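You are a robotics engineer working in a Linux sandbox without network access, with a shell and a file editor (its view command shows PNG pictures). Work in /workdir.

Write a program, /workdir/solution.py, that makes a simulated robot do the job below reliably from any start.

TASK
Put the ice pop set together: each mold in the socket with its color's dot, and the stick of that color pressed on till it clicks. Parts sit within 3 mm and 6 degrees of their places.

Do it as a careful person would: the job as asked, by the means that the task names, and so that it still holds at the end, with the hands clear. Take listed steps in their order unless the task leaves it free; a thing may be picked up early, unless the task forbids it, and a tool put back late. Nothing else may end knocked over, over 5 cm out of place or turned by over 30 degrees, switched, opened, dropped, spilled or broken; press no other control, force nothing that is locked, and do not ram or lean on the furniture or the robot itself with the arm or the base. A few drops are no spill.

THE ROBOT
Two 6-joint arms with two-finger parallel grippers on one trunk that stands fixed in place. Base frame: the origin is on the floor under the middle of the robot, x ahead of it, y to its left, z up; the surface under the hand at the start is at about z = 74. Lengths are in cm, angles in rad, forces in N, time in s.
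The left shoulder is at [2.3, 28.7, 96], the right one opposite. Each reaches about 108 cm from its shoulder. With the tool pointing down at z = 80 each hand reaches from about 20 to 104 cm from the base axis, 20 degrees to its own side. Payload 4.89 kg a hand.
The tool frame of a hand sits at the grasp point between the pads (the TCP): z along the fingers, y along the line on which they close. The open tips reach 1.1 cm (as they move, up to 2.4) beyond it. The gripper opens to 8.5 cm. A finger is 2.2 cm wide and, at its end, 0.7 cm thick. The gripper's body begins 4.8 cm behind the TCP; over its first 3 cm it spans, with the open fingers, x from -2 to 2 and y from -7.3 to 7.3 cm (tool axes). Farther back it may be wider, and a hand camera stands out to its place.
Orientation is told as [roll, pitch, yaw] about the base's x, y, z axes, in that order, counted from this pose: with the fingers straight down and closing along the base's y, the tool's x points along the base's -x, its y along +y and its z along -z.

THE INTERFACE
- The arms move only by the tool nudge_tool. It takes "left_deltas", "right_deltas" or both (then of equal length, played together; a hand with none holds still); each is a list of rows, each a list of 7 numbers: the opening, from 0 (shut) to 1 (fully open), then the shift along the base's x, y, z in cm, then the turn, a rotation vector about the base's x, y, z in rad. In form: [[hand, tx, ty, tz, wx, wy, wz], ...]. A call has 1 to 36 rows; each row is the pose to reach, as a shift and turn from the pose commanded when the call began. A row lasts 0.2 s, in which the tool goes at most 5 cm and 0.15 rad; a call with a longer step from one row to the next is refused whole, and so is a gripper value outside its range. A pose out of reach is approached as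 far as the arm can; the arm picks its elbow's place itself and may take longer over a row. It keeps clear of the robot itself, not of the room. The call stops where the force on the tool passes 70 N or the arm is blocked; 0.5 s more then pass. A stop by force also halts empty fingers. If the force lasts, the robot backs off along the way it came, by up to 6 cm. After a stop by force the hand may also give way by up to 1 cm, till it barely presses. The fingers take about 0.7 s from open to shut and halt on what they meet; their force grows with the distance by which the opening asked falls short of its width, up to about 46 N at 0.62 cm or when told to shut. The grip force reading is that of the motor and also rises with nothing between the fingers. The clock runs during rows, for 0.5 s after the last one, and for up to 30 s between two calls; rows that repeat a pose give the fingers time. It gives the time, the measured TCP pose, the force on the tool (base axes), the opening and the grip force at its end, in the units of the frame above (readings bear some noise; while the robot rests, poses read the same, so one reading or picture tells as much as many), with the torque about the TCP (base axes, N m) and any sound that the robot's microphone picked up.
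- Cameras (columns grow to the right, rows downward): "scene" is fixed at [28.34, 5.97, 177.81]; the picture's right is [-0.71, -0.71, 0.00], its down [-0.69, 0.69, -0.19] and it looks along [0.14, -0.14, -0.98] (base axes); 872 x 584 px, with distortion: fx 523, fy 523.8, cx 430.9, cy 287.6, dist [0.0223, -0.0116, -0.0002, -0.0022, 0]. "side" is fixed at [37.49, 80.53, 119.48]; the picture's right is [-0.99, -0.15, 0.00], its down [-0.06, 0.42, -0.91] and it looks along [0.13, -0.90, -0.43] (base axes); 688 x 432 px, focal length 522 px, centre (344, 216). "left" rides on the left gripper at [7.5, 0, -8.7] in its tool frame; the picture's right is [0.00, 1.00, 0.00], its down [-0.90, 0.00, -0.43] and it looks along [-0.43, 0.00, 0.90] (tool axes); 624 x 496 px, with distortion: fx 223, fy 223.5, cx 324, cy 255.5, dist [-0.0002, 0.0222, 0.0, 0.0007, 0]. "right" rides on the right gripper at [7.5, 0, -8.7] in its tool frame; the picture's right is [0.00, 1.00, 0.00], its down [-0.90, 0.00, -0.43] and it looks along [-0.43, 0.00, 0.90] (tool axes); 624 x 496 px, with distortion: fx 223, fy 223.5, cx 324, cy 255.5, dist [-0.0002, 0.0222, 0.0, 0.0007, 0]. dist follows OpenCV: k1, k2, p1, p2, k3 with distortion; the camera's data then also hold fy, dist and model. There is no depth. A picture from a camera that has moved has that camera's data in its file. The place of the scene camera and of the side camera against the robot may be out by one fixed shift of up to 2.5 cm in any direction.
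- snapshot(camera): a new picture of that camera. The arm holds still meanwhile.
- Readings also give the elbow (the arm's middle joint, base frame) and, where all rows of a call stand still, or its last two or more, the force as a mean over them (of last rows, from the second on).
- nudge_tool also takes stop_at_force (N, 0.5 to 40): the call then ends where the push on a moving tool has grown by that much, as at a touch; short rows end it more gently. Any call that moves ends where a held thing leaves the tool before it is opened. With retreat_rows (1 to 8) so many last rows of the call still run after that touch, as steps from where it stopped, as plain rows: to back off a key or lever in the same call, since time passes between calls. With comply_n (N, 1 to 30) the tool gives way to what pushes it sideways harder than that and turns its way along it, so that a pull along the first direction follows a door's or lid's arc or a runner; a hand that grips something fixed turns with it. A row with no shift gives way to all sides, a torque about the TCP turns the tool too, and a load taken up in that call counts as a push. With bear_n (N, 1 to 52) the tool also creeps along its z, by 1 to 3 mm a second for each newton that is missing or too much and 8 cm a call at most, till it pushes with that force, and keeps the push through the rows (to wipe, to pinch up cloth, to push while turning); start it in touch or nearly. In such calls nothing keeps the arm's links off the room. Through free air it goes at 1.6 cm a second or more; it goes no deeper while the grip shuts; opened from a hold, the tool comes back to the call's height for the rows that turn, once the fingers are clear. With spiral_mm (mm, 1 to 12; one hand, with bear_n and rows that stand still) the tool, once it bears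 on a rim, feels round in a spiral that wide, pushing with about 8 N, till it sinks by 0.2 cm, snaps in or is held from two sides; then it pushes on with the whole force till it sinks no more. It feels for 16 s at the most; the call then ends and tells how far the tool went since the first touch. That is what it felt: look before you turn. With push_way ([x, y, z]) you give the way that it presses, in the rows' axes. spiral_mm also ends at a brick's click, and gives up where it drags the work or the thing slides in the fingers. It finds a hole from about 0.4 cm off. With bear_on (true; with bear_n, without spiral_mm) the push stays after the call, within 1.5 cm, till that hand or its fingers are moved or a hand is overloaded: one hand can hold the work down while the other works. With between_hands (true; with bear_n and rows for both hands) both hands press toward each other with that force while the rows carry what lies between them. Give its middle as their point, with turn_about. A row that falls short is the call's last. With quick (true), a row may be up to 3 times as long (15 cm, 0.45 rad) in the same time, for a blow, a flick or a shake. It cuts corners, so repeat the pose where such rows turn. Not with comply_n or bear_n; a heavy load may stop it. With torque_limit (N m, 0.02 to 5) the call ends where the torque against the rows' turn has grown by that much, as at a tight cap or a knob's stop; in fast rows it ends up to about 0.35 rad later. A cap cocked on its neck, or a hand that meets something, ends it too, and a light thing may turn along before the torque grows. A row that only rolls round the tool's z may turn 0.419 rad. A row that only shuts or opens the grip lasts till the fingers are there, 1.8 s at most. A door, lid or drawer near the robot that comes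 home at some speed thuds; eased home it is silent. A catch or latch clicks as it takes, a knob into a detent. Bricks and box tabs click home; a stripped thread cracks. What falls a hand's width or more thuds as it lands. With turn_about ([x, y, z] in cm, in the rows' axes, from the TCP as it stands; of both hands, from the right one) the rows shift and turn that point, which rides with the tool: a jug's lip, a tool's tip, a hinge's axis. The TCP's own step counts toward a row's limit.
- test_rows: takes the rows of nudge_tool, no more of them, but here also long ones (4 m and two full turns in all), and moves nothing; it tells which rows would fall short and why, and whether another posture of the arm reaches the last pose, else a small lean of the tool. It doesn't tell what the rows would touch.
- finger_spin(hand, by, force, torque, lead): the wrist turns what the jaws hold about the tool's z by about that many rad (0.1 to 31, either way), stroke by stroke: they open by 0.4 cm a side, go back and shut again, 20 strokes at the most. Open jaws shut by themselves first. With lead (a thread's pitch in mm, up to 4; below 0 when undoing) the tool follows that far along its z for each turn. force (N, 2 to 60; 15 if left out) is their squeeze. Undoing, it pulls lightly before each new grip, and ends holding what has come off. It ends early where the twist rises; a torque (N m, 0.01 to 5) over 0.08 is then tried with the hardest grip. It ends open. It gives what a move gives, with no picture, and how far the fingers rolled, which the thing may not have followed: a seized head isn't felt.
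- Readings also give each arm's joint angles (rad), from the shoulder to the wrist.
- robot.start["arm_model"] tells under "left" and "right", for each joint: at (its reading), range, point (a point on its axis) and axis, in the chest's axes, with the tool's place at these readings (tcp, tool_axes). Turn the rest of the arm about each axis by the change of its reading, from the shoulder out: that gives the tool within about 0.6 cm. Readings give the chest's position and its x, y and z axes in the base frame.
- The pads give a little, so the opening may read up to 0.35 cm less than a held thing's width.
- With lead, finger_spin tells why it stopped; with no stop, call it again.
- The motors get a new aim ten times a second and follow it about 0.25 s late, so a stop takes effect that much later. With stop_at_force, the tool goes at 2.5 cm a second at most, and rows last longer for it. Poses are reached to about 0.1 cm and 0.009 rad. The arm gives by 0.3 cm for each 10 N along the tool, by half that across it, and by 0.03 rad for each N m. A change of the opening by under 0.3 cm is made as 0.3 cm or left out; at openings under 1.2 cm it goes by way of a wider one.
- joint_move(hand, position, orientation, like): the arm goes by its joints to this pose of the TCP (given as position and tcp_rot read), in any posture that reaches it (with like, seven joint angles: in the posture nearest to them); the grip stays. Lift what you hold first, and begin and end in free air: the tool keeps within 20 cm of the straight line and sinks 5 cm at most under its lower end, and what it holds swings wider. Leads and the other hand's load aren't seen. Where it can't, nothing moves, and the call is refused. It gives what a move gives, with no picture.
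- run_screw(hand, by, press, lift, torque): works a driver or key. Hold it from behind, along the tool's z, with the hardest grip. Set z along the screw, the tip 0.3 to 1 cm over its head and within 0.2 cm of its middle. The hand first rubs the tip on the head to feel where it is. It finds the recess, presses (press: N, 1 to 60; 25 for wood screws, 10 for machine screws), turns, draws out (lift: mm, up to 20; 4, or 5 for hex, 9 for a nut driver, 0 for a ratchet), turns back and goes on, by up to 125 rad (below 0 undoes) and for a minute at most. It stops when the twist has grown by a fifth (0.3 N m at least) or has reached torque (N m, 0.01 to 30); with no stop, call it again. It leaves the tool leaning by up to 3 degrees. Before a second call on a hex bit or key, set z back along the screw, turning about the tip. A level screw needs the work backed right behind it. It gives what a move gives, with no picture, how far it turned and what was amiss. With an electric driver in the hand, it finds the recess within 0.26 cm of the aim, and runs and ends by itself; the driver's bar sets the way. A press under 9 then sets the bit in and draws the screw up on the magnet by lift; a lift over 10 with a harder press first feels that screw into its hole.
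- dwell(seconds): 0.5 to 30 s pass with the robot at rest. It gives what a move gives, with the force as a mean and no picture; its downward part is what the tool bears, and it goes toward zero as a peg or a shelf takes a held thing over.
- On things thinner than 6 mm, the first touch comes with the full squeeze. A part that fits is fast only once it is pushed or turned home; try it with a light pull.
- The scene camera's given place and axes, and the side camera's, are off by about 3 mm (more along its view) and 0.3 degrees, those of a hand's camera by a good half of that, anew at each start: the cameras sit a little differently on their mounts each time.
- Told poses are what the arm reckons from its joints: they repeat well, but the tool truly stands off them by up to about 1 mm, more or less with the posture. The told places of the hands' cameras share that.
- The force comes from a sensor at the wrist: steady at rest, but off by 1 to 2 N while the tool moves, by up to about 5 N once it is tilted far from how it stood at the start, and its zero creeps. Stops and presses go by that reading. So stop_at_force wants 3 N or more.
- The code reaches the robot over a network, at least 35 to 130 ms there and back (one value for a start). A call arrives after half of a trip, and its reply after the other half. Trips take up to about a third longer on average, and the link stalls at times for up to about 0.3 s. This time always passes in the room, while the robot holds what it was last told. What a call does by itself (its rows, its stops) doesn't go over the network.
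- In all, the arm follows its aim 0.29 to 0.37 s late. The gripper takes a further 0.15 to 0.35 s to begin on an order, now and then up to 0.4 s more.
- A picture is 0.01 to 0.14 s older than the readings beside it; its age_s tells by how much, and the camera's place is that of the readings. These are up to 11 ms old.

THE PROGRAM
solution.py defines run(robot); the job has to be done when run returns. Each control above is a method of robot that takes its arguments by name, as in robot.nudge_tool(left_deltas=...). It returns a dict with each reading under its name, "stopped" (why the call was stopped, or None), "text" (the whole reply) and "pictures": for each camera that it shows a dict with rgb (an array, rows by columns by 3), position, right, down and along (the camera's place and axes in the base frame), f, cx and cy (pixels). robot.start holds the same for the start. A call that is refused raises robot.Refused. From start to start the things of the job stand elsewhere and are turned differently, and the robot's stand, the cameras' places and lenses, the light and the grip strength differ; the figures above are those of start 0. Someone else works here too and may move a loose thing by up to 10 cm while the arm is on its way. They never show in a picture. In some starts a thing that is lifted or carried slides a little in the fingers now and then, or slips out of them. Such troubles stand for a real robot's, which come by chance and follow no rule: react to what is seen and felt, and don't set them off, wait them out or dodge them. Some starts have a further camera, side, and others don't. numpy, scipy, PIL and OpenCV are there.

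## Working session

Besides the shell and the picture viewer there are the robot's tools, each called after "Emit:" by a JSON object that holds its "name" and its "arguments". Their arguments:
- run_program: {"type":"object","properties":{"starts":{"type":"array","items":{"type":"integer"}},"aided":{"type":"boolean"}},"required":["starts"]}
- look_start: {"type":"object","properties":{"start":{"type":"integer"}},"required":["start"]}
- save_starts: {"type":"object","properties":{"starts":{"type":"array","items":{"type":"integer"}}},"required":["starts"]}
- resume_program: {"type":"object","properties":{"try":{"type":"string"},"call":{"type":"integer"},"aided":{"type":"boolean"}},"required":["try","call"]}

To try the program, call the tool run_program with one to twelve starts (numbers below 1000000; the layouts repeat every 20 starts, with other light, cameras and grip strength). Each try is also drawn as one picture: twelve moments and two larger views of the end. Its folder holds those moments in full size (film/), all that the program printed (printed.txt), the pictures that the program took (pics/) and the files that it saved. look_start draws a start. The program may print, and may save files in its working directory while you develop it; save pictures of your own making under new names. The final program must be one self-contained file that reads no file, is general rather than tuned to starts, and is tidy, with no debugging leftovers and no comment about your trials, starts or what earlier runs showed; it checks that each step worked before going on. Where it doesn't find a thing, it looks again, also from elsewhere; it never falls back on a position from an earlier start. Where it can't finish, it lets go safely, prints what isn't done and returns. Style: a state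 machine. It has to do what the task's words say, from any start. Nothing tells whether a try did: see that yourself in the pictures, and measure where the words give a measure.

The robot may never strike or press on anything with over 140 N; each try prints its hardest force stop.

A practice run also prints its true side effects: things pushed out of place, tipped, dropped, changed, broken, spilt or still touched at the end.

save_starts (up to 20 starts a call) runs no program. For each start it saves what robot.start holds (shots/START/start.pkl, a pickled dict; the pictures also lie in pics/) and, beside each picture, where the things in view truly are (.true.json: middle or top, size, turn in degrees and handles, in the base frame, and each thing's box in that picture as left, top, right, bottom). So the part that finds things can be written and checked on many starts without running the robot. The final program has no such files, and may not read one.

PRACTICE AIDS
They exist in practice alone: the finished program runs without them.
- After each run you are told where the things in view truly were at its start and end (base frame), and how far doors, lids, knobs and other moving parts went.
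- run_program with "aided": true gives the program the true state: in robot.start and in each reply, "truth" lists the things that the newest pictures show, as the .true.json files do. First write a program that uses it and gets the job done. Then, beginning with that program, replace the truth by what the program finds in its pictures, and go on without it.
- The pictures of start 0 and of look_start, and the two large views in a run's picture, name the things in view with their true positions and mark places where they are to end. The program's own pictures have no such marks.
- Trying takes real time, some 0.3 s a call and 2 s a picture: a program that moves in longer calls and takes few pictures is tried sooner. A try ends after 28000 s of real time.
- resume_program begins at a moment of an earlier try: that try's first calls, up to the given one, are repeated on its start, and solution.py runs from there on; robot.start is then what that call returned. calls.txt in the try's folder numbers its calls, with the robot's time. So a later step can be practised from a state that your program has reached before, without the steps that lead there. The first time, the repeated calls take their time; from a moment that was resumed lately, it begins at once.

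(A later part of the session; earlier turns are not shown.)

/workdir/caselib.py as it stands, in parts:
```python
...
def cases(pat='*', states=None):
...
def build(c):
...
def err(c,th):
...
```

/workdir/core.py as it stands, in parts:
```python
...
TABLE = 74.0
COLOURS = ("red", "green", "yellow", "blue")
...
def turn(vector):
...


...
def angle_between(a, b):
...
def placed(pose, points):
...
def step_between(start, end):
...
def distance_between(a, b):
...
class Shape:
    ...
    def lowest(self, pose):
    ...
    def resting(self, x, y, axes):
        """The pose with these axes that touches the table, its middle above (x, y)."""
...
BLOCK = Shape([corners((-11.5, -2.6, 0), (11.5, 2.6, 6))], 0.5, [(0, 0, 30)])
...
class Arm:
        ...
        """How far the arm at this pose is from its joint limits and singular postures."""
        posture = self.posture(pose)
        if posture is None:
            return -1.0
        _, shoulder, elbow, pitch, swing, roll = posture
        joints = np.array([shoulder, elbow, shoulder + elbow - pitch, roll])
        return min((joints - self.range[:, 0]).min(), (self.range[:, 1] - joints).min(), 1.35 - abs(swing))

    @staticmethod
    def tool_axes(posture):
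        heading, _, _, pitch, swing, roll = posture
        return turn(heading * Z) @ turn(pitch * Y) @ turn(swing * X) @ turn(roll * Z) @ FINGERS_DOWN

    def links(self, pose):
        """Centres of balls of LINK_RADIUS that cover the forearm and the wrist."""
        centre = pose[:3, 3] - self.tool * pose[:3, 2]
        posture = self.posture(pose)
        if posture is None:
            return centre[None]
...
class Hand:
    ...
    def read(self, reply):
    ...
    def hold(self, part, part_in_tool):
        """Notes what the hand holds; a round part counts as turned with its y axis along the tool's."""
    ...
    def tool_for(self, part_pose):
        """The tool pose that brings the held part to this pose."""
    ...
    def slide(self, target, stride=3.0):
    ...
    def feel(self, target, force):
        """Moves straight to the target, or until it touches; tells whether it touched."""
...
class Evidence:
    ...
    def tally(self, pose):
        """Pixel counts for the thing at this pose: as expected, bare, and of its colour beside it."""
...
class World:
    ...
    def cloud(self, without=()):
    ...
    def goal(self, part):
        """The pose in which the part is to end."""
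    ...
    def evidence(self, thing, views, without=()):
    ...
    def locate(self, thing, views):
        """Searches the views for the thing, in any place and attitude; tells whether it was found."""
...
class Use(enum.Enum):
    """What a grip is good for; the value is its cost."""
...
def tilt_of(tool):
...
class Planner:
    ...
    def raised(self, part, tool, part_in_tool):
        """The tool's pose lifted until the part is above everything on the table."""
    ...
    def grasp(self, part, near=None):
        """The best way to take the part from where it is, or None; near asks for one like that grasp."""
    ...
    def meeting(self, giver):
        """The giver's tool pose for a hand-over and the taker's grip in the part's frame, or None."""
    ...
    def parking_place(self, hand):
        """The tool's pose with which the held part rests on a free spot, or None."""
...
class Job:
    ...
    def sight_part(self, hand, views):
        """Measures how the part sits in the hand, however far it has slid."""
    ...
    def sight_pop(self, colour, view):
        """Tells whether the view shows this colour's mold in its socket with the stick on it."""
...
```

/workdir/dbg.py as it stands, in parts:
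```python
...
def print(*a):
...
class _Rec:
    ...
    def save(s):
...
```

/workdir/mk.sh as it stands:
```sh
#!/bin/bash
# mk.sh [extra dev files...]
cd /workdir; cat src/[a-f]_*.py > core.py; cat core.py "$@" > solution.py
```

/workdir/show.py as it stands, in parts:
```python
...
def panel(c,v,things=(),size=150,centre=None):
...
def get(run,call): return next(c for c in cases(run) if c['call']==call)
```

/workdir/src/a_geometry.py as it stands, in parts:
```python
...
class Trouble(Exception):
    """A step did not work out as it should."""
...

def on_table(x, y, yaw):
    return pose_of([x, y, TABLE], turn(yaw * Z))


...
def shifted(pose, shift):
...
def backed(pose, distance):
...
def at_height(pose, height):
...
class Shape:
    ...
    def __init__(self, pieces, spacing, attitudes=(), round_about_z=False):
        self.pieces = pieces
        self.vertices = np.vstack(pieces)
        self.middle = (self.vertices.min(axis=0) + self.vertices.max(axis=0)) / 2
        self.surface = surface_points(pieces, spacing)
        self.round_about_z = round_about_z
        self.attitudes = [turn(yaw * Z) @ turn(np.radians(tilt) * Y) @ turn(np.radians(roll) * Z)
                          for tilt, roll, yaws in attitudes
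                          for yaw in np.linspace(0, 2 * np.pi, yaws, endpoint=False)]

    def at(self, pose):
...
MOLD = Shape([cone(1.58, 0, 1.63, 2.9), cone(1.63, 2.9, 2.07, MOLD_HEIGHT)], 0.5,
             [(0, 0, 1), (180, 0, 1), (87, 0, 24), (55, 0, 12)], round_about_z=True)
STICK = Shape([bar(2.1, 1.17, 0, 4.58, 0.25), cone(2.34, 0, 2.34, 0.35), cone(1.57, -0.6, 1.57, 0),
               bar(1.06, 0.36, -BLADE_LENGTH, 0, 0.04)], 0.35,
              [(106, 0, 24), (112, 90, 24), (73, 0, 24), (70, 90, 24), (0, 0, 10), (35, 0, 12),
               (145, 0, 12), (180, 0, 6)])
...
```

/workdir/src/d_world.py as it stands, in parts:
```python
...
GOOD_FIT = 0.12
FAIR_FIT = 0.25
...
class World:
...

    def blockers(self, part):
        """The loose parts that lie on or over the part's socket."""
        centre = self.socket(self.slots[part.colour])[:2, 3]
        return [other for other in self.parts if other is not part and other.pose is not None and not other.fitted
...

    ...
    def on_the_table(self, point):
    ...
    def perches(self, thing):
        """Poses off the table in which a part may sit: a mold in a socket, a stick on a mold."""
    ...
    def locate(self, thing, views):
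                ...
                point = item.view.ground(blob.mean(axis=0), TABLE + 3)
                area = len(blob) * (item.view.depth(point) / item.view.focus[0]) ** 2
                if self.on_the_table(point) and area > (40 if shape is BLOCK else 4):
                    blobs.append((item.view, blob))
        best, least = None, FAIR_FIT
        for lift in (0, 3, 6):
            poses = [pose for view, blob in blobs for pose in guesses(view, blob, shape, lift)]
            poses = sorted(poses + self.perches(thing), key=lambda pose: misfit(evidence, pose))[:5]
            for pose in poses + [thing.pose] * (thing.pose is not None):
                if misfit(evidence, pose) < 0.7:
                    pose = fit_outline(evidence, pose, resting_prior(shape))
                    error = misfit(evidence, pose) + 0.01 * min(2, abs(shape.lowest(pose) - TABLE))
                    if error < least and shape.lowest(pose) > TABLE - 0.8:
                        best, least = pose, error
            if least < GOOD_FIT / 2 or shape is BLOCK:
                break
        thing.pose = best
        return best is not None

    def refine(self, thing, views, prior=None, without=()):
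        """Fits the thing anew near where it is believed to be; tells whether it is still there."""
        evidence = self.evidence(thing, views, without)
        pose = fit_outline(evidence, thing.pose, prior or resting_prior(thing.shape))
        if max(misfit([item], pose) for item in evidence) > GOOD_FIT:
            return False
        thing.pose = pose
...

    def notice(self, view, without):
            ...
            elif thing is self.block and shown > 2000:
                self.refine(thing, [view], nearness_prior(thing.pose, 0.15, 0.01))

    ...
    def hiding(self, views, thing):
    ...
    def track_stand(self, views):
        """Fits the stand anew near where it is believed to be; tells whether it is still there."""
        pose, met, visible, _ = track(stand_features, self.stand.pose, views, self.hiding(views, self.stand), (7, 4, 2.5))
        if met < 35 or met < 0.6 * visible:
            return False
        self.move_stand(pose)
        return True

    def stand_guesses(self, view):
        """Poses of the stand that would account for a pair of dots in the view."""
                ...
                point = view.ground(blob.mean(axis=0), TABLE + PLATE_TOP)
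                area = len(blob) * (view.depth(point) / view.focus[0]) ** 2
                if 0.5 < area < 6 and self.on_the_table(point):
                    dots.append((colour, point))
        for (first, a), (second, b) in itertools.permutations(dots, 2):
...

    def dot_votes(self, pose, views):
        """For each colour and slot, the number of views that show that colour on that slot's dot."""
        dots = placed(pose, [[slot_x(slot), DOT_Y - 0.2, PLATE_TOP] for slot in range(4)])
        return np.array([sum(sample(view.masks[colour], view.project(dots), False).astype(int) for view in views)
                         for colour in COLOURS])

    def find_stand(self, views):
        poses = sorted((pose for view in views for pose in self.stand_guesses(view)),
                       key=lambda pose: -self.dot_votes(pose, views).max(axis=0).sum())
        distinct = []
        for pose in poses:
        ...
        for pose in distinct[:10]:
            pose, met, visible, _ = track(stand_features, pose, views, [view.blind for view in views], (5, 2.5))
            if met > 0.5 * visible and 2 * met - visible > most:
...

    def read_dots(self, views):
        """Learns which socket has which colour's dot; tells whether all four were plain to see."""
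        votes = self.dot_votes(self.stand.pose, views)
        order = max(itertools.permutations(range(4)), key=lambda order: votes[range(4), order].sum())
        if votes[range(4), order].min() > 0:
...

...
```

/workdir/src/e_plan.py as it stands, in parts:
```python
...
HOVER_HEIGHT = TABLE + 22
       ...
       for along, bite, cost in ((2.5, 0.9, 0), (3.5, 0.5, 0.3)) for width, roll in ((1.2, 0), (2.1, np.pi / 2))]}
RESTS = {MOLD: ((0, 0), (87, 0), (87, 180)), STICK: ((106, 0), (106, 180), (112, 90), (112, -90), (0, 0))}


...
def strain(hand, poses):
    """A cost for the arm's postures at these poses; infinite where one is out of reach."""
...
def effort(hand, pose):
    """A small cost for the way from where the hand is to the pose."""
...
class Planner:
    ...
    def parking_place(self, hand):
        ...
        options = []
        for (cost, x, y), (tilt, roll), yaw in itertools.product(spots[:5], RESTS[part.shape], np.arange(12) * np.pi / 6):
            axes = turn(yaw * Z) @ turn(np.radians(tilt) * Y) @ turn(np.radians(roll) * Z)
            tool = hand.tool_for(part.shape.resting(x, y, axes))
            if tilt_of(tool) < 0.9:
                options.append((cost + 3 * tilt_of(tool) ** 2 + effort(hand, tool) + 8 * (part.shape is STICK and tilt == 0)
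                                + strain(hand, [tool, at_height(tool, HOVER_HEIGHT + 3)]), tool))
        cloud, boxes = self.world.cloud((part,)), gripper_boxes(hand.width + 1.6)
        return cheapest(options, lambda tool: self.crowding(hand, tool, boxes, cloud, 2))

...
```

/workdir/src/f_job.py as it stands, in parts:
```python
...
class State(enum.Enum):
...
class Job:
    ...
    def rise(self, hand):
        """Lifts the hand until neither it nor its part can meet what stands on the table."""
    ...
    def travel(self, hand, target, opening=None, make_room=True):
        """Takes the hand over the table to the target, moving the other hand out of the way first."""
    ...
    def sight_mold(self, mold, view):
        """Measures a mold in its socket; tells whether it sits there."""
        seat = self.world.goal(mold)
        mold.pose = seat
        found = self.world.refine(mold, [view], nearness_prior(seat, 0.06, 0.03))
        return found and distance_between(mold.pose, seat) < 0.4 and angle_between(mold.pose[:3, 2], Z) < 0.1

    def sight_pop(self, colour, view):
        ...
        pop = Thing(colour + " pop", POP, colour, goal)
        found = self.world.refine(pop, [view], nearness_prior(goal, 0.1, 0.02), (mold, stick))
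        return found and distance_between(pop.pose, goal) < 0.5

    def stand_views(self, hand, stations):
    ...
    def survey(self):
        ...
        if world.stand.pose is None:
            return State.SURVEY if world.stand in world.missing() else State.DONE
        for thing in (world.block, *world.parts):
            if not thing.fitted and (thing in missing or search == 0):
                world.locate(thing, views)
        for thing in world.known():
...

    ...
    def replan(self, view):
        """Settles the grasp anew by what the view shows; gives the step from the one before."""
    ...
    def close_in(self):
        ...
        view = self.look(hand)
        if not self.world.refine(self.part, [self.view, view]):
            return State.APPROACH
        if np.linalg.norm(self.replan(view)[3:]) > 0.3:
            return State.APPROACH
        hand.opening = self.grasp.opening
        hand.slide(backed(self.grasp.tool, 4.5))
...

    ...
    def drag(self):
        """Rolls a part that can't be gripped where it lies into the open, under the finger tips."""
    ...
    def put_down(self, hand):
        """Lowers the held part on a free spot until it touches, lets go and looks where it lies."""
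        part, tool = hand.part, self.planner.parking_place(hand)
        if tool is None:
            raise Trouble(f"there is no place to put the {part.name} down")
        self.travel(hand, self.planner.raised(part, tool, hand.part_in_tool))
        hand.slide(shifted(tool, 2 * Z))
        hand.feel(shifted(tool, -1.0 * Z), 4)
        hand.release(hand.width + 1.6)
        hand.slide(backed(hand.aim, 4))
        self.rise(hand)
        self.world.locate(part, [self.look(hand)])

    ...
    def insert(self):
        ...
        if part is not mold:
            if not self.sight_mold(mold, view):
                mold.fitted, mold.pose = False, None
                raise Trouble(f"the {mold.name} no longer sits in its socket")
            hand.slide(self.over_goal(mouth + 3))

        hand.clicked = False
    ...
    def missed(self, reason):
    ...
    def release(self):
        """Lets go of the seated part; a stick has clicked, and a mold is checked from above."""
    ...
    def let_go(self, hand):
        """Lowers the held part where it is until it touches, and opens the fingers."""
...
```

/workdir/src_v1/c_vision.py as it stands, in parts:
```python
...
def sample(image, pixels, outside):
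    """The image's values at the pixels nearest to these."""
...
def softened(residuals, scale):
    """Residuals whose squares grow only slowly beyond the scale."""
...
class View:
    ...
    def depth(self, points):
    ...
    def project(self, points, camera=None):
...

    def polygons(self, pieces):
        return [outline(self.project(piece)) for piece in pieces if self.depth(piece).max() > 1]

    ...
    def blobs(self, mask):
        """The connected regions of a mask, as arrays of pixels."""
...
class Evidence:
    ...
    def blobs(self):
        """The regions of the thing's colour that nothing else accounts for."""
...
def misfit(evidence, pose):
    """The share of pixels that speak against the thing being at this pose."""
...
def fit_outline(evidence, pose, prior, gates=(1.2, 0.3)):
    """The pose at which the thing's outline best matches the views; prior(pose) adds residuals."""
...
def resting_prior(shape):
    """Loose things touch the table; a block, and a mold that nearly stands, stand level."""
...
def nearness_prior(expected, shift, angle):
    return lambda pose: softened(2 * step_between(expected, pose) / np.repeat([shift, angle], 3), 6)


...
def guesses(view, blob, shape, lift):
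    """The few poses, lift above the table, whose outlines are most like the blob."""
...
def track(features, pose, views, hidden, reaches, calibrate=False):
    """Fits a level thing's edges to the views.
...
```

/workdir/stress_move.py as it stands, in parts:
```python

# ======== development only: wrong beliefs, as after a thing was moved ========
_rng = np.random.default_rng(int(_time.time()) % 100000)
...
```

View /workdir/v/a.png

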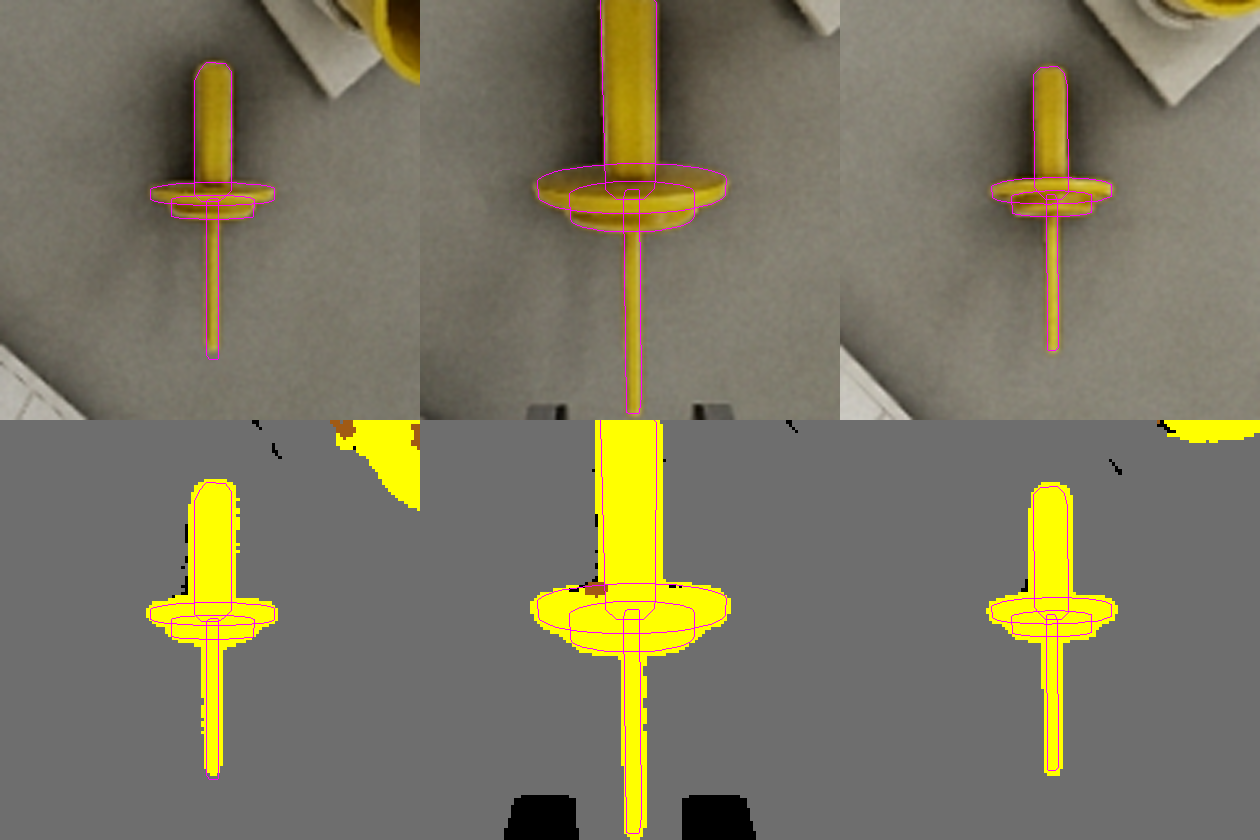

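```bash
cd /workdir && cat > t2.py <<'EOF'
from show import *
P=[]; V=[]
for k in (239,243):
    c=get('016_start9',k); j,h,v=build(c); m=j.T['yellow mold']; ev=j.world.evidence(m,[v]); print('seat',ev[0].tally(j.world.goal(m)), err(c,j.world.stand)); j.world.locate(m,[v]); print(err(c,m),ev[0].tally(m.pose),m.shape.lowest(m.pose)); P.append(panel(c,v,[m],300))
Image.fromarray(np.hstack(P)).save('v/a.png')
EOF
python t2.py
```

```text
seat [1463.    0.   74.] [0.05 0.03 0.02 0.  ]
[ -0.64   0.63   5.04 170.47] [1520.    2.   42.] 79.50903413553297
seat [1246.    0.   46.] [0.05 0.03 0.02 0.  ]
[ 0.77 18.82 -0.75  0.  ] [22.  0.  0.] 74.00000204820554
```

View /workdir/v/a.png

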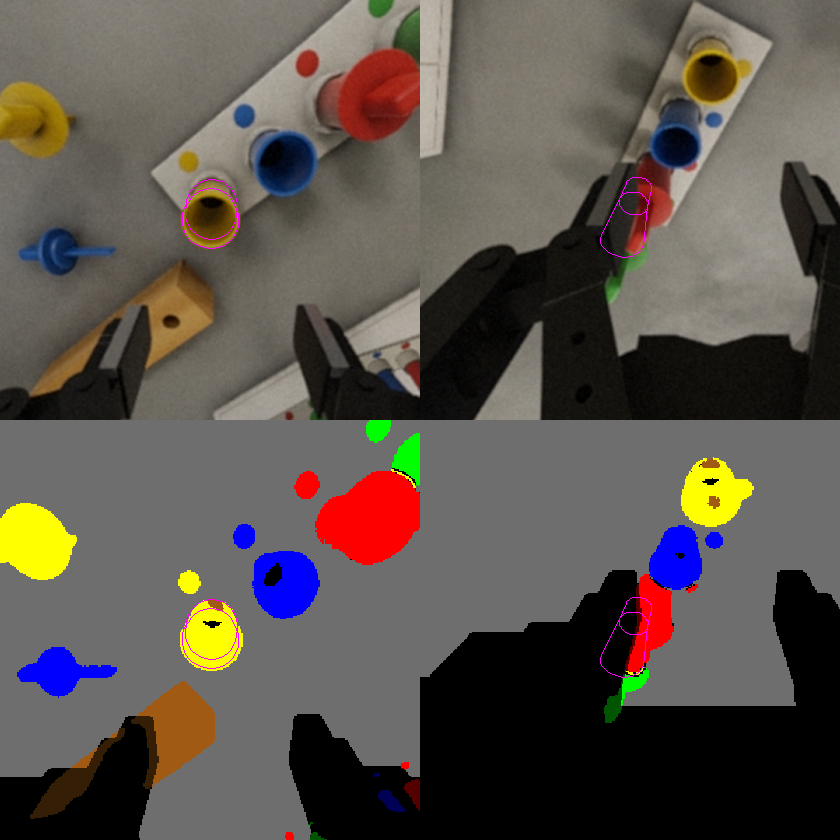

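```bash
cd /workdir && python - <<'EOF'
import re
def sub(f,a,b,n=1):
    s=open(f).read(); assert s.count(a)==n,(f,a,s.count(a)); open(f,'w').write(s.replace(a,b))
V='src/c_vision.py'; W='src/d_world.py'; J='src/f_job.py'
sub(V,'''    def polygons(self, pieces):
''','''    def area(self, pixels, point):
        """The area that so many pixels cover at the point's distance."""
        return pixels * (self.depth(point) / self.focus[0]) ** 2

    def polygons(self, pieces):
''')
sub(V,'''    return lambda pose: softened(2 * step_between(expected, pose) / np.repeat([shift, angle], 3), 6)
''','''    """The thing is within about this shift and angle of the expected pose; its yaw is left free."""
    return lambda pose: softened(2 * step_between(expected, pose)[:5] / np.repeat([shift, angle], (3, 2)), 6)
''')
sub(W,'''                area = len(blob) * (item.view.depth(point) / item.view.focus[0]) ** 2
                if self.on_the_table(point) and area > (40 if shape is BLOCK else 4):
                    blobs.append((item.view, blob))
        best, least = None, FAIR_FIT
        for lift in (0, 3, 6):
            poses = [pose for view, blob in blobs for pose in guesses(view, blob, shape, lift)]
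            poses = sorted(poses + self.perches(thing), key=lambda pose: misfit(evidence, pose))[:5]
            for pose in poses + [thing.pose] * (thing.pose is not None):
                if misfit(evidence, pose) < 0.7:
                    pose = fit_outline(evidence, pose, resting_prior(shape))
                    error = misfit(evidence, pose) + 0.01 * min(2, abs(shape.lowest(pose) - TABLE))
                    if error < least and shape.lowest(pose) > TABLE - 0.8:
                        best, least = pose, error
            if least < GOOD_FIT / 2 or shape is BLOCK:
                break
        thing.pose = best
        return best is not None
''','''                if self.on_the_table(point) and item.view.area(len(blob), point) > (40 if shape is BLOCK else 4):
                    blobs.append((item.view, blob))

        def promising(poses, count):
            ranked = sorted(((misfit(evidence, pose), pose) for pose in poses), key=lambda item: item[0])
            return [pose for error, pose in ranked[:count] if error < 0.7]

        def error(pose):
            seen = max(item.view.area(item.tally(pose)[0], pose[:3, 3]) for item in evidence)
            return misfit(evidence, pose) if seen > 3 and shape.lowest(pose) > TABLE - 0.8 else np.inf

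        fits = [(FAIR_FIT, None)]
        for perch in promising(self.perches(thing), 2):
            pose = fit_outline(evidence, perch, nearness_prior(perch, 0.1, 0.03))
            fits.append((error(pose) + (0 if distance_between(pose, perch) > 0.6 else -0.02), pose))
        for lift in (0, 3, 6):
            poses = [pose for view, blob in blobs for pose in guesses(view, blob, shape, lift)]
            for pose in promising(poses, 5) + promising([thing.pose] * (lift == 0 and thing.pose is not None), 1):
                pose = fit_outline(evidence, pose, resting_prior(shape))
                fits.append((error(pose) + 0.015 * min(2, abs(shape.lowest(pose) - TABLE)), pose))
            least, thing.pose = min(fits, key=lambda item: item[0])
            if least < GOOD_FIT / 2 or shape is BLOCK:
                break
        return thing.pose is not None

    def confirmed(self, thing, views):
        """Tells whether each of the views shows the thing where it is believed to be."""
        return all(misfit([item], thing.pose) < GOOD_FIT for item in self.evidence(thing, views))
''')
sub(W,'''    def refine(self, thing, views, prior=None, without=()):
        """Fits the thing anew near where it is believed to be; tells whether it is still there."""
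        evidence = self.evidence(thing, views, without)
        pose = fit_outline(evidence, thing.pose, prior or resting_prior(thing.shape))
        if max(misfit([item], pose) for item in evidence) > GOOD_FIT:
''','''    def refine(self, thing, view, shift, angle, without=()):
        """Fits the thing anew near where it is believed to be; tells whether it is still there."""
        evidence = self.evidence(thing, [view], without)
        pose = fit_outline(evidence, thing.pose, nearness_prior(thing.pose, shift, angle))
        if misfit(evidence, pose) > GOOD_FIT:
''')
sub(W,"self.refine(thing, [view], nearness_prior(thing.pose, 0.15, 0.01))","self.refine(thing, view, 0.15, 0.01)")
sub(J,"self.world.refine(mold, [view], nearness_prior(seat, 0.06, 0.03))\n        return found and distance_between(mold.pose, seat) < 0.4 and angle_between(mold.pose[:3, 2], Z) < 0.1","self.world.refine(mold, view, 0.06, 0.03)\n        return found and self.world.seated(mold)")
sub(J,'''        seat = self.world.goal(mold)
        mold.pose = seat
        found = self.world.refine(mold, view, 0.06, 0.03)
        return found and self.world.seated(mold)
''','''        mold.pose = self.world.goal(mold)
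        return self.world.refine(mold, view, 0.06, 0.03) and self.world.seated(mold)
''')
sub(J,'''        found = self.world.refine(pop, [view], nearness_prior(goal, 0.1, 0.02), (mold, stick))
        return found and distance_between(pop.pose, goal) < 0.5
''','''        return self.world.refine(pop, view, 0.1, 0.02, (mold, stick)) and distance_between(pop.pose, goal) < 0.5
''')
sub(W,'''    def blockers(self, part):
''','''    def seated(self, mold):
        return (mold.pose is not None and distance_between(mold.pose, self.goal(mold)) < 0.45
                and angle_between(mold.pose[:3, 2], Z) < 0.1)

    def blockers(self, part):
''')
sub(W,'''                area = len(blob) * (view.depth(point) / view.focus[0]) ** 2
                if 0.5 < area < 6 and self.on_the_table(point):
''','''                if 0.5 < view.area(len(blob), point) < 6 and self.on_the_table(point):
''')
sub(W,'''        pose, met, visible, _ = track(stand_features, self.stand.pose, views, self.hiding(views, self.stand), (7, 4, 2.5))
        if met < 35 or met < 0.6 * visible:
            return False
''','''        hidden = self.hiding(views, self.stand)
        pose, met, visible, _ = track(stand_features, self.stand.pose, views, hidden, (7, 4, 2.5))
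        votes = self.dot_votes(pose, views, hidden)
        right = sum(votes[COLOURS.index(colour), slot] for colour, slot in self.slots.items())
        if met < 35 or met < 0.6 * visible or (self.slots and 2 * right <= votes.sum()):
            return False
''')
sub(W,'''    def dot_votes(self, pose, views):
''','''    @staticmethod
    def dot_votes(pose, views, hidden):
''')
sub(W,'''        return np.array([sum(sample(view.masks[colour], view.project(dots), False).astype(int) for view in views)
                         for colour in COLOURS])
''','''        votes = np.zeros((len(COLOURS), 4), int)
        for view, mask in zip(views, hidden):
            pixels = view.project(dots)
            votes += [sample(view.masks[colour], pixels, False) for colour in COLOURS] & ~sample(mask, pixels, True)
        return votes
''')
sub(W,'''        poses = sorted((pose for view in views for pose in self.stand_guesses(view)),
                       key=lambda pose: -self.dot_votes(pose, views).max(axis=0).sum())
''','''        """Searches the views for the stand; tells whether it was found."""
        hidden = [view.blind for view in views]
        poses = sorted((pose for view in views for pose in self.stand_guesses(view)),
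                       key=lambda pose: -self.dot_votes(pose, views, hidden).max(axis=0).sum())
''')
sub(W,"track(stand_features, pose, views, [view.blind for view in views], (5, 2.5))","track(stand_features, pose, views, hidden, (5, 2.5))")
sub(W,"votes = self.dot_votes(self.stand.pose, views)\n","votes = self.dot_votes(self.stand.pose, views, [view.blind for view in views])\n")
sub(J,'''        if not self.world.refine(self.part, [self.view, view]):
            return State.APPROACH
        if np.linalg.norm(self.replan(view)[3:]) > 0.3:
            return State.APPROACH
''','''        views = [self.view, view]
        if not (self.world.locate(self.part, views) and self.world.confirmed(self.part, views)):
            return State.APPROACH
        step = self.replan(view)
        if np.linalg.norm(step[:3]) > 3 or np.linalg.norm(step[3:]) > 0.3:
            return State.APPROACH
''')
sub(J,'''            return State.SURVEY
        loose =''','''            return State.SURVEY
        for mold in world.molds.values():
            mold.fitted |= world.seated(mold)
        loose =''')
sub(J,'''            if not self.sight_mold(mold, view):
                mold.fitted, mold.pose = False, None
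''','''            if not self.sight_mold(mold, view):
                if not self.misses:
                    return self.missed(f"the {mold.name} is not plain to see")
                mold.fitted, mold.pose = False, None
''')
EOF
./mk.sh dbg.py && cat > e4.py <<'EOF'
from caselib import *
import collections
st=collections.Counter()
for c in cases('01[1-6]*',('carry','insert','release','inspect')):
    j,h,v=build(c); w=j.world
    if np.abs(err(c,w.stand)[:2]).max()>1: 
        e=err(c,w.stand); ok=w.track_stand([v]); print('wrong belief',c['run'],c['call'],e,ok, w.find_stand([v]), err(c,w.stand)); continue
    hid=w.hiding([v],w.stand); ok=w.track_stand([v]); votes=w.dot_votes(w.stand.pose,[v],hid)
    right=sum(votes[C.COLOURS.index(k),s] for k,s in w.slots.items())
    st[c['state'],ok,int(right),int(votes.sum()-right)]+=1
for k in sorted(st): print(k,st[k])
EOF
python e4.py
```

```text
wrong belief runs/016_start12 59 [-1.34  5.96  0.01  0.  ] False True [ 0.21 -0.07 -0.    0.  ]
wrong belief runs/016_start12 167 [-2.59 -2.04  0.01  0.  ] False False [-2.59 -2.04  0.01  0.  ]
wrong belief runs/016_start12 169 [-2.59 -2.04  0.01  0.  ] False True [ 0.21  0.59 -0.    0.  ]
wrong belief runs/016_start12 172 [-2.59 -2.04  0.01  0.  ] False True [ 0.04  0.44 -0.    0.  ]
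wrong belief runs/016_start2 59 [-1.49  6.04  0.    0.  ] False True [-0.01 -0.11  0.01  0.  ]
wrong belief runs/016_start2 133 [3.78 0.74 0.02 0.  ] False False [3.78 0.74 0.02 0.  ]
wrong belief runs/016_start2 135 [3.78 0.74 0.02 0.  ] False True [ 0.24  0.28 -0.01  0.  ]
wrong belief runs/016_start2 137 [3.78 0.74 0.02 0.  ] False True [-0.04  0.11 -0.02  0.  ]
wrong belief runs/016_start2 227 [-2.11  3.17  0.01  0.  ] False True [-0.04 -0.03  0.01  0.  ]
wrong belief runs/016_start5 58 [-2.04  2.47  0.01  0.  ] False True [ 0.2   0.06 -0.    0.  ]
wrong belief runs/016_start5 79 [-4.37  5.67  0.01  0.  ] False True [ 0.07  0.   -0.    0.  ]
wrong belief runs/016_start5 167 [-2.59 -2.12  0.01  0.  ] False False [-2.59 -2.12  0.01  0.  ]
wrong belief runs/016_start5 169 [-2.59 -2.12  0.01  0.  ] False True [-0.03  0.41  0.    0.  ]
wrong belief runs/016_start5 171 [-2.59 -2.12  0.01  0.  ] False True [-0.16  0.26 -0.    0.  ]
wrong belief runs/016_start9 39 [ 4.25  0.28 -0.01  0.  ] False True [-0.03  0.13 -0.01  0.  ]
wrong belief runs/016_start9 139 [-3.04  3.62  0.01  0.  ] False True [ 0.06  0.05 -0.    0.  ]
wrong belief runs/016_start9 215 [-0.63  5.83  0.    0.  ] False True [-0.14 -0.02  0.01  0.  ]
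wrong belief runs/016_start9 217 [0.07 6.2  0.   0.  ] False True [-0.14 -0.03  0.    0.  ]
('carry', True, 2, 0) 13
('carry', True, 3, 0) 16
('carry', True, 4, 0) 82
('insert', True, 2, 0) 15
('insert', True, 3, 0) 71
('insert', True, 4, 0) 25
('inspect', True, 4, 0) 8
('release', True, 2, 0) 5
('release', True, 3, 0) 45
('release', True, 4, 0) 60
```

```bash
cd /workdir && cat > e3.py <<'EOF'
from caselib import *
import sys,time
out={}; prev=None
for c in cases(sys.argv[1],('approach','close_in','pick')):
    j,h,v=build(c); p=j.part; t0=time.process_time()
    if c['state']=='approach': ok=j.world.locate(p,[v]); prev=v; vs=[v]
    else: vs=[prev,v]; ok=j.world.locate(p,vs) and j.world.confirmed(p,vs)
    dt=time.process_time()-t0
    if not ok: print('not found',c['run'],c['call'],c['state'],p.name,err(c,p),[C.misfit([e],p.pose) for e in j.world.evidence(p,vs)] if p.pose is not None else None); continue
    e=err(c,p); R=h.pose[:3,:3]
    mf=max(C.misfit([e_],p.pose) for e_ in j.world.evidence(p,vs))
    row=np.r_[e[:3]@R,e[3],mf*100,dt]
    out.setdefault((p.name.split()[1],c['state']=='approach'),[]).append(row)
    if (np.abs(e[:3]).max()>0.4 or abs(e[3])>4 or mf>0.085): print(c['run'],c['call'],c['state'],p.name,row)
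for k,r in out.items():
    r=np.array(r); print(k,len(r),' mean',np.nanmean(r,0),' std ',np.nanstd(r,0))
EOF
(python e3.py '016*' > /tmp/o1 2>&1 & python e3.py '01[12]*' > /tmp/o2 2>&1; wait); cat /tmp/o1 /tmp/o2
```

```text
runs/016_start12 110 approach red stick [-0.03 -0.01  0.55 -1.68  2.67  0.13]
runs/016_start12 112 approach red stick [-0.09  0.12  0.55  0.92  1.33  0.14]
runs/016_start12 115 close_in red stick [-0.03  0.07  0.41  1.77  3.24  0.36]
runs/016_start12 118 approach red stick [-0.27  0.03  0.62  7.32  1.68  0.14]
runs/016_start12 120 approach red stick [-0.14  0.08  0.71  0.26  0.29  0.12]
runs/016_start12 122 approach red stick [-0.13  0.24  0.55 -1.38  1.19  0.12]
runs/016_start2 204 approach yellow stick [-0.03  0.05 -0.14  4.13  8.06  0.43]
runs/016_start2 206 close_in yellow stick [-0.05  0.04 -0.1   3.36  9.45  1.03]
runs/016_start2 245 approach blue stick [  0.2    0.1    0.54 -30.16   4.6    0.19]
runs/016_start2 247 approach blue stick [  0.18   0.12   0.24 -14.11   1.44   0.18]
runs/016_start5 188 approach yellow stick [-0.14 -0.06 -0.68 11.97  6.1   0.47]
('mold', True) 28  mean [-0.1   0.01 -0.08  0.28  1.18  0.11]  std  [0.07 0.06 0.02 0.2  1.49 0.02]
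('mold', False) 18  mean [-0.07  0.01 -0.15  0.33  0.93  0.23]  std  [0.08 0.07 0.02 0.06 1.24 0.02]
('stick', True) 28  mean [-0.01  0.02  0.13 -0.1   2.2   0.19]  std  [0.13 0.08 0.28 6.99 2.5  0.1 ]
('stick', False) 19  mean [-0.04  0.02  0.02  1.28  3.12  0.44]  std  [0.11 0.07 0.12 1.2  2.88 0.22]
runs/011_start12 106 approach red stick [-0.24  0.27  0.56 -2.03  0.99  0.17]
runs/011_start16 230 approach blue stick [ 0.04 -0.01 -0.28  6.06  1.02  0.14]
runs/011_start17 189 approach green mold [  0.12  -0.01  -0.61 -10.28   0.17   0.13]
runs/011_start43 85 approach yellow mold [-0.09 -0.11 -0.28  4.67  4.93  0.11]
runs/011_start43 87 pick yellow mold [-0.06 -0.1  -0.37  5.23  4.44  0.22]
('mold', True) 46  mean [-0.07  0.   -0.1   0.11  0.82  0.11]  std  [0.1  0.07 0.09 1.73 1.19 0.01]
('mold', False) 44  mean [-0.06 -0.   -0.16  0.52  0.84  0.23]  std  [0.09 0.07 0.05 0.97 1.08 0.02]
('stick', True) 50  mean [0.01 0.02 0.04 0.94 1.43 0.17]  std  [0.12 0.1  0.13 1.27 1.92 0.07]
('stick', False) 49  mean [-0.01  0.02  0.    1.21  2.4   0.35]  std  [0.11 0.1  0.09 0.74 2.18 0.12]
```

```bash
cd /workdir && cat > e5.py <<'EOF'
from caselib import *
import sys
out={}
log=[]
_m=C.misfit
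def mis(ev,pose):
    r=_m(ev,pose); log.append(r); return r
C.misfit=mis
for c in cases(sys.argv[1],('insert','release','inspect','carry')):
    j,h,v=build(c); p=j.part; w=j.world
    if np.abs(err(c,w.stand)[:2]).max()>1: continue
    if c['state'] in('insert','carry'):
        log.clear(); j.sight_part(h,[v]); out.setdefault(('held',p.name),[]).append(min(log))
    w.track_stand([v])
    if (c['state']=='insert' and p.shape is C.STICK) or (c['state']=='release' and p.shape is C.MOLD):
        m=w.molds[p.colour]; ok=j.sight_mold(m,v); out.setdefault((c['state'],m.name),[]).append(log[-1])
        out.setdefault((c['state'],'dist'),[]).append(C.distance_between(m.pose,w.goal(m))/100); out.setdefault((c['state'],'angle'),[]).append(C.angle_between(m.pose[:3,2],C.Z))
        if not ok: print('no',c['run'],c['call'],m.name)
    if c['state']=='inspect':
        for k in C.COLOURS:
            if w.sticks[k].fitted: ok=j.sight_pop(k,v); out.setdefault(('pop',k),[]).append(log[-1])
for k in sorted(out): r=np.array(out[k])*100; print(k,len(r),'median %.1f'%np.median(r),'top',np.sort(r)[-3:])
EOF
python e5.py '01[1-6]*'
```

```text
('held', 'blue mold') 28 median 0.0 top [0.09 0.16 0.32]
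('held', 'blue stick') 28 median 1.0 top [1.52 1.52 2.  ]
('held', 'green mold') 26 median 0.0 top [0.31 0.36 0.67]
('held', 'green stick') 26 median 0.8 top [2.04 3.58 3.95]
('held', 'red mold') 32 median 0.1 top [0.49 0.59 0.69]
('held', 'red stick') 28 median 0.3 top [0.92 1.03 1.1 ]
('held', 'yellow mold') 28 median 0.5 top [0.84 0.84 0.99]
('held', 'yellow stick') 26 median 0.7 top [1.24 1.34 1.77]
('insert', 'angle') 54 median 0.9 top [1.56 1.67 2.27]
('insert', 'blue mold') 14 median 0.2 top [0.25 0.32 0.4 ]
('insert', 'dist') 54 median 0.0 top [0.02 0.03 0.04]
('insert', 'green mold') 13 median 0.0 top [0.09 0.17 0.42]
('insert', 'red mold') 14 median 0.7 top [1.19 1.36 1.39]
('insert', 'yellow mold') 13 median 2.5 top [2.65 2.85 3.3 ]
('pop', 'blue') 8 median 0.0 top [0.14 0.21 0.25]
('pop', 'green') 8 median 0.0 top [0.05 0.05 0.14]
('pop', 'red') 8 median 0.9 top [1.13 1.23 1.26]
('pop', 'yellow') 7 median 2.1 top [2.45 3.18 3.22]
('release', 'angle') 56 median 0.9 top [1.72 1.78 1.88]
('release', 'blue mold') 14 median 0.1 top [0.29 0.29 0.3 ]
('release', 'dist') 56 median 0.0 top [0.02 0.02 0.03]
('release', 'green mold') 13 median 0.0 top [0.07 0.08 0.45]
('release', 'red mold') 15 median 0.6 top [0.89 0.93 1.22]
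('release', 'yellow mold') 14 median 2.4 top [2.77 2.91 3.21]
```

```bash
cd /workdir && python - <<'EOF'
def sub(f,a,b,n=1):
    s=open(f).read(); assert s.count(a)==n,(f,a,s.count(a)); open(f,'w').write(s.replace(a,b))
sub('src/f_job.py','''        if not (self.world.locate(self.part, views) and self.world.confirmed(self.part, views)):
''','''        if not self.world.locate(self.part, views) or not (self.looks > 2 or self.world.confirmed(self.part, views)):
''')
EOF
./mk.sh dbg.py && cat > e6.py <<'EOF'
from caselib import *
import collections,sys,time
from scipy.spatial import cKDTree
rng=np.random.default_rng(int(sys.argv[1])); st=collections.Counter(); T=[]
cs=[c for c in cases('01[12]*',('approach',))]
for it in range(int(sys.argv[2])):
    c=cs[rng.integers(len(cs))]; j,h,v=build(c); w=j.world; p=j.part; P=j.planner
    if any(t.pose is None for t in w.things): continue
    tilt,roll=[(87,0),(87,0),(180,0),(0,0)][rng.integers(4)] if p.shape is C.MOLD else [(106,0),(112,90),(73,0),(180,0),(0,0)][rng.integers(5)]
    tree=cKDTree(w.cloud((p,))); base=(p.pose if rng.random()<.5 else w.goal(p))[:2,3]
    for _ in range(200):
        xy=base+rng.normal(0,8,2)
        pose=p.shape.resting(*xy,C.turn(rng.uniform(0,6.28)*C.Z)@C.turn(np.radians(tilt)*C.Y)@C.turn(np.radians(roll)*C.Z))
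        pts=C.placed(pose,p.shape.surface); d=tree.query(pts)[0].min()
        ll=C.placed(np.linalg.inv(w.leaflet.pose),pts); sl=C.placed(np.linalg.inv(w.stand.pose),pts)
        if d>.45 and xy[0]>27 and not ((ll[:,0]>0)&(abs(ll[:,1])<21)).any(): break
    p.pose=pose; t0=time.process_time()
    g=P.grasp(p) or P.drag(p); res='none' if g is None else g.use.name
    if g is not None and g.use is not C.Use.DRAG:
        hh=g.hand; hh.pose=hh.aim=P.raised(p,g.tool,g.part_in_tool); hh.width=g.grip.width; hh.hold(p,g.part_in_tool)
        if g.use is C.Use.HAND_OVER and P.meeting(hh) is None: res+=' nomeet'
        if P.parking_place(hh) is None: res+=' nopark'
    T.append(time.process_time()-t0)
    st[p.name.split()[1],tilt,res]+=1
    if 'no' in res: print(c['run'],c['call'],p.name,tilt,xy,'gap %.1f'%d,res,g and (g.grip.along,round(np.degrees(C.tilt_of(g.tool)))))
for k in sorted(st): print(k,st[k])
print('cpu',np.percentile(T,[50,90,100]))
EOF
(python e6.py 1 130 > /tmp/o1 2>&1 & python e6.py 2 130 > /tmp/o2 2>&1; wait); cat /tmp/o1 /tmp/o2
```

```text
('mold', 0, 'FIT') 24
('mold', 87, 'HAND_OVER') 22
('mold', 87, 'SET_ASIDE') 2
('mold', 180, 'HAND_OVER') 13
('stick', 0, 'FIT') 17
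('stick', 0, 'SET_ASIDE') 1
('stick', 73, 'HAND_OVER') 11
('stick', 73, 'SET_ASIDE') 1
('stick', 106, 'HAND_OVER') 13
('stick', 112, 'HAND_OVER') 14
('stick', 180, 'HAND_OVER') 12
cpu [0.23 0.62 1.36]
runs/012_start16 232 blue stick 73 [50.23  5.54] gap 0.6 SET_ASIDE nopark (3.5, 14)
('mold', 0, 'FIT') 11
('mold', 87, 'HAND_OVER') 26
('mold', 87, 'SET_ASIDE') 2
('mold', 180, 'HAND_OVER') 14
('stick', 0, 'FIT') 10
('stick', 73, 'HAND_OVER') 11
('stick', 73, 'SET_ASIDE') 1
('stick', 73, 'SET_ASIDE nopark') 1
('stick', 106, 'HAND_OVER') 16
('stick', 112, 'HAND_OVER') 19
('stick', 180, 'HAND_OVER') 19
cpu [0.28 0.61 1.39]
```

```bash
cd /workdir && python - <<'EOF'
def sub(f,a,b,n=1):
    s=open(f).read(); assert s.count(a)==n,(f,a,s.count(a)); open(f,'w').write(s.replace(a,b))
P='src/e_plan.py'; J='src/f_job.py'
sub(P,'''RESTS = {MOLD: ((0, 0), (87, 0), (87, 180)), STICK: ((106, 0), (106, 180), (112, 90), (112, -90), (0, 0))}
''','''
# The ways to lay a part down, as (tilt, roll, cost), in degrees.
RESTS = {MOLD: ((0, 0, 0), (87, 0, 0), (87, 180, 0)),
         STICK: ((106, 0, 0), (106, 180, 0), (112, 90, 0), (112, -90, 0), (0, 0, 8),
                 (73, 0, 3), (73, 180, 3), (70, 90, 3), (70, -90, 3))}
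''')
sub(P,'''        for (cost, x, y), (tilt, roll), yaw in itertools.product(spots[:5], RESTS[part.shape], np.arange(12) * np.pi / 6):
            axes = turn(yaw * Z) @ turn(np.radians(tilt) * Y) @ turn(np.radians(roll) * Z)
            tool = hand.tool_for(part.shape.resting(x, y, axes))
            if tilt_of(tool) < 0.9:
                options.append((cost + 3 * tilt_of(tool) ** 2 + effort(hand, tool) + 8 * (part.shape is STICK and tilt == 0)
                                + strain(hand, [tool, at_height(tool, HOVER_HEIGHT + 3)]), tool))
''','''        for (cost, x, y), (tilt, roll, extra) in itertools.product(spots[:5], RESTS[part.shape]):
            for axes in attitudes_of(tilt, roll, 12):
                tool = hand.tool_for(part.shape.resting(x, y, axes))
                if tilt_of(tool) < 0.9:
                    options.append((cost + extra + 3 * tilt_of(tool) ** 2 + effort(hand, tool)
                                    + strain(hand, [tool, at_height(tool, HOVER_HEIGHT + 3)]), tool))
''')
A='src/a_geometry.py'
sub(A,'''        self.attitudes = [turn(yaw * Z) @ turn(np.radians(tilt) * Y) @ turn(np.radians(roll) * Z)
                          for tilt, roll, yaws in attitudes
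                          for yaw in np.linspace(0, 2 * np.pi, yaws, endpoint=False)]
''','''        self.attitudes = [axes for attitude in attitudes for axes in attitudes_of(*attitude)]
''')
sub(A,'''def on_table(x, y, yaw):
''','''def attitudes_of(tilt, roll, count):
    """Frames with this tilt and this roll about their own z, in degrees, facing so many ways."""
    return [turn(yaw * Z) @ turn(np.radians(tilt) * Y) @ turn(np.radians(roll) * Z)
            for yaw in np.linspace(0, 2 * np.pi, count, endpoint=False)]


def on_table(x, y, yaw):
''')
sub(J,'''        """Lowers the held part on a free spot until it touches, lets go and looks where it lies."""
        part, tool = hand.part, self.planner.parking_place(hand)
        if tool is None:
            raise Trouble(f"there is no place to put the {part.name} down")
        self.travel(hand, self.planner.raised(part, tool, hand.part_in_tool))
        hand.slide(shifted(tool, 2 * Z))
        hand.feel(shifted(tool, -1.0 * Z), 4)
        hand.release(hand.width + 1.6)
        hand.slide(backed(hand.aim, 4))
        self.rise(hand)
''','''        """Lays the held part down, on a free spot if there is one, and looks where it lies."""
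        part, tool = hand.part, self.planner.parking_place(hand)
        if tool is not None:
            self.travel(hand, self.planner.raised(part, tool, hand.part_in_tool))
            hand.slide(shifted(tool, 2 * Z))
        self.let_go(hand)
        self.rise(hand)
''')
EOF
./mk.sh dbg.py && python e6.py 1 130 | grep -v "^(" 
```

```text
cpu [0.24 0.58 1.27]
```

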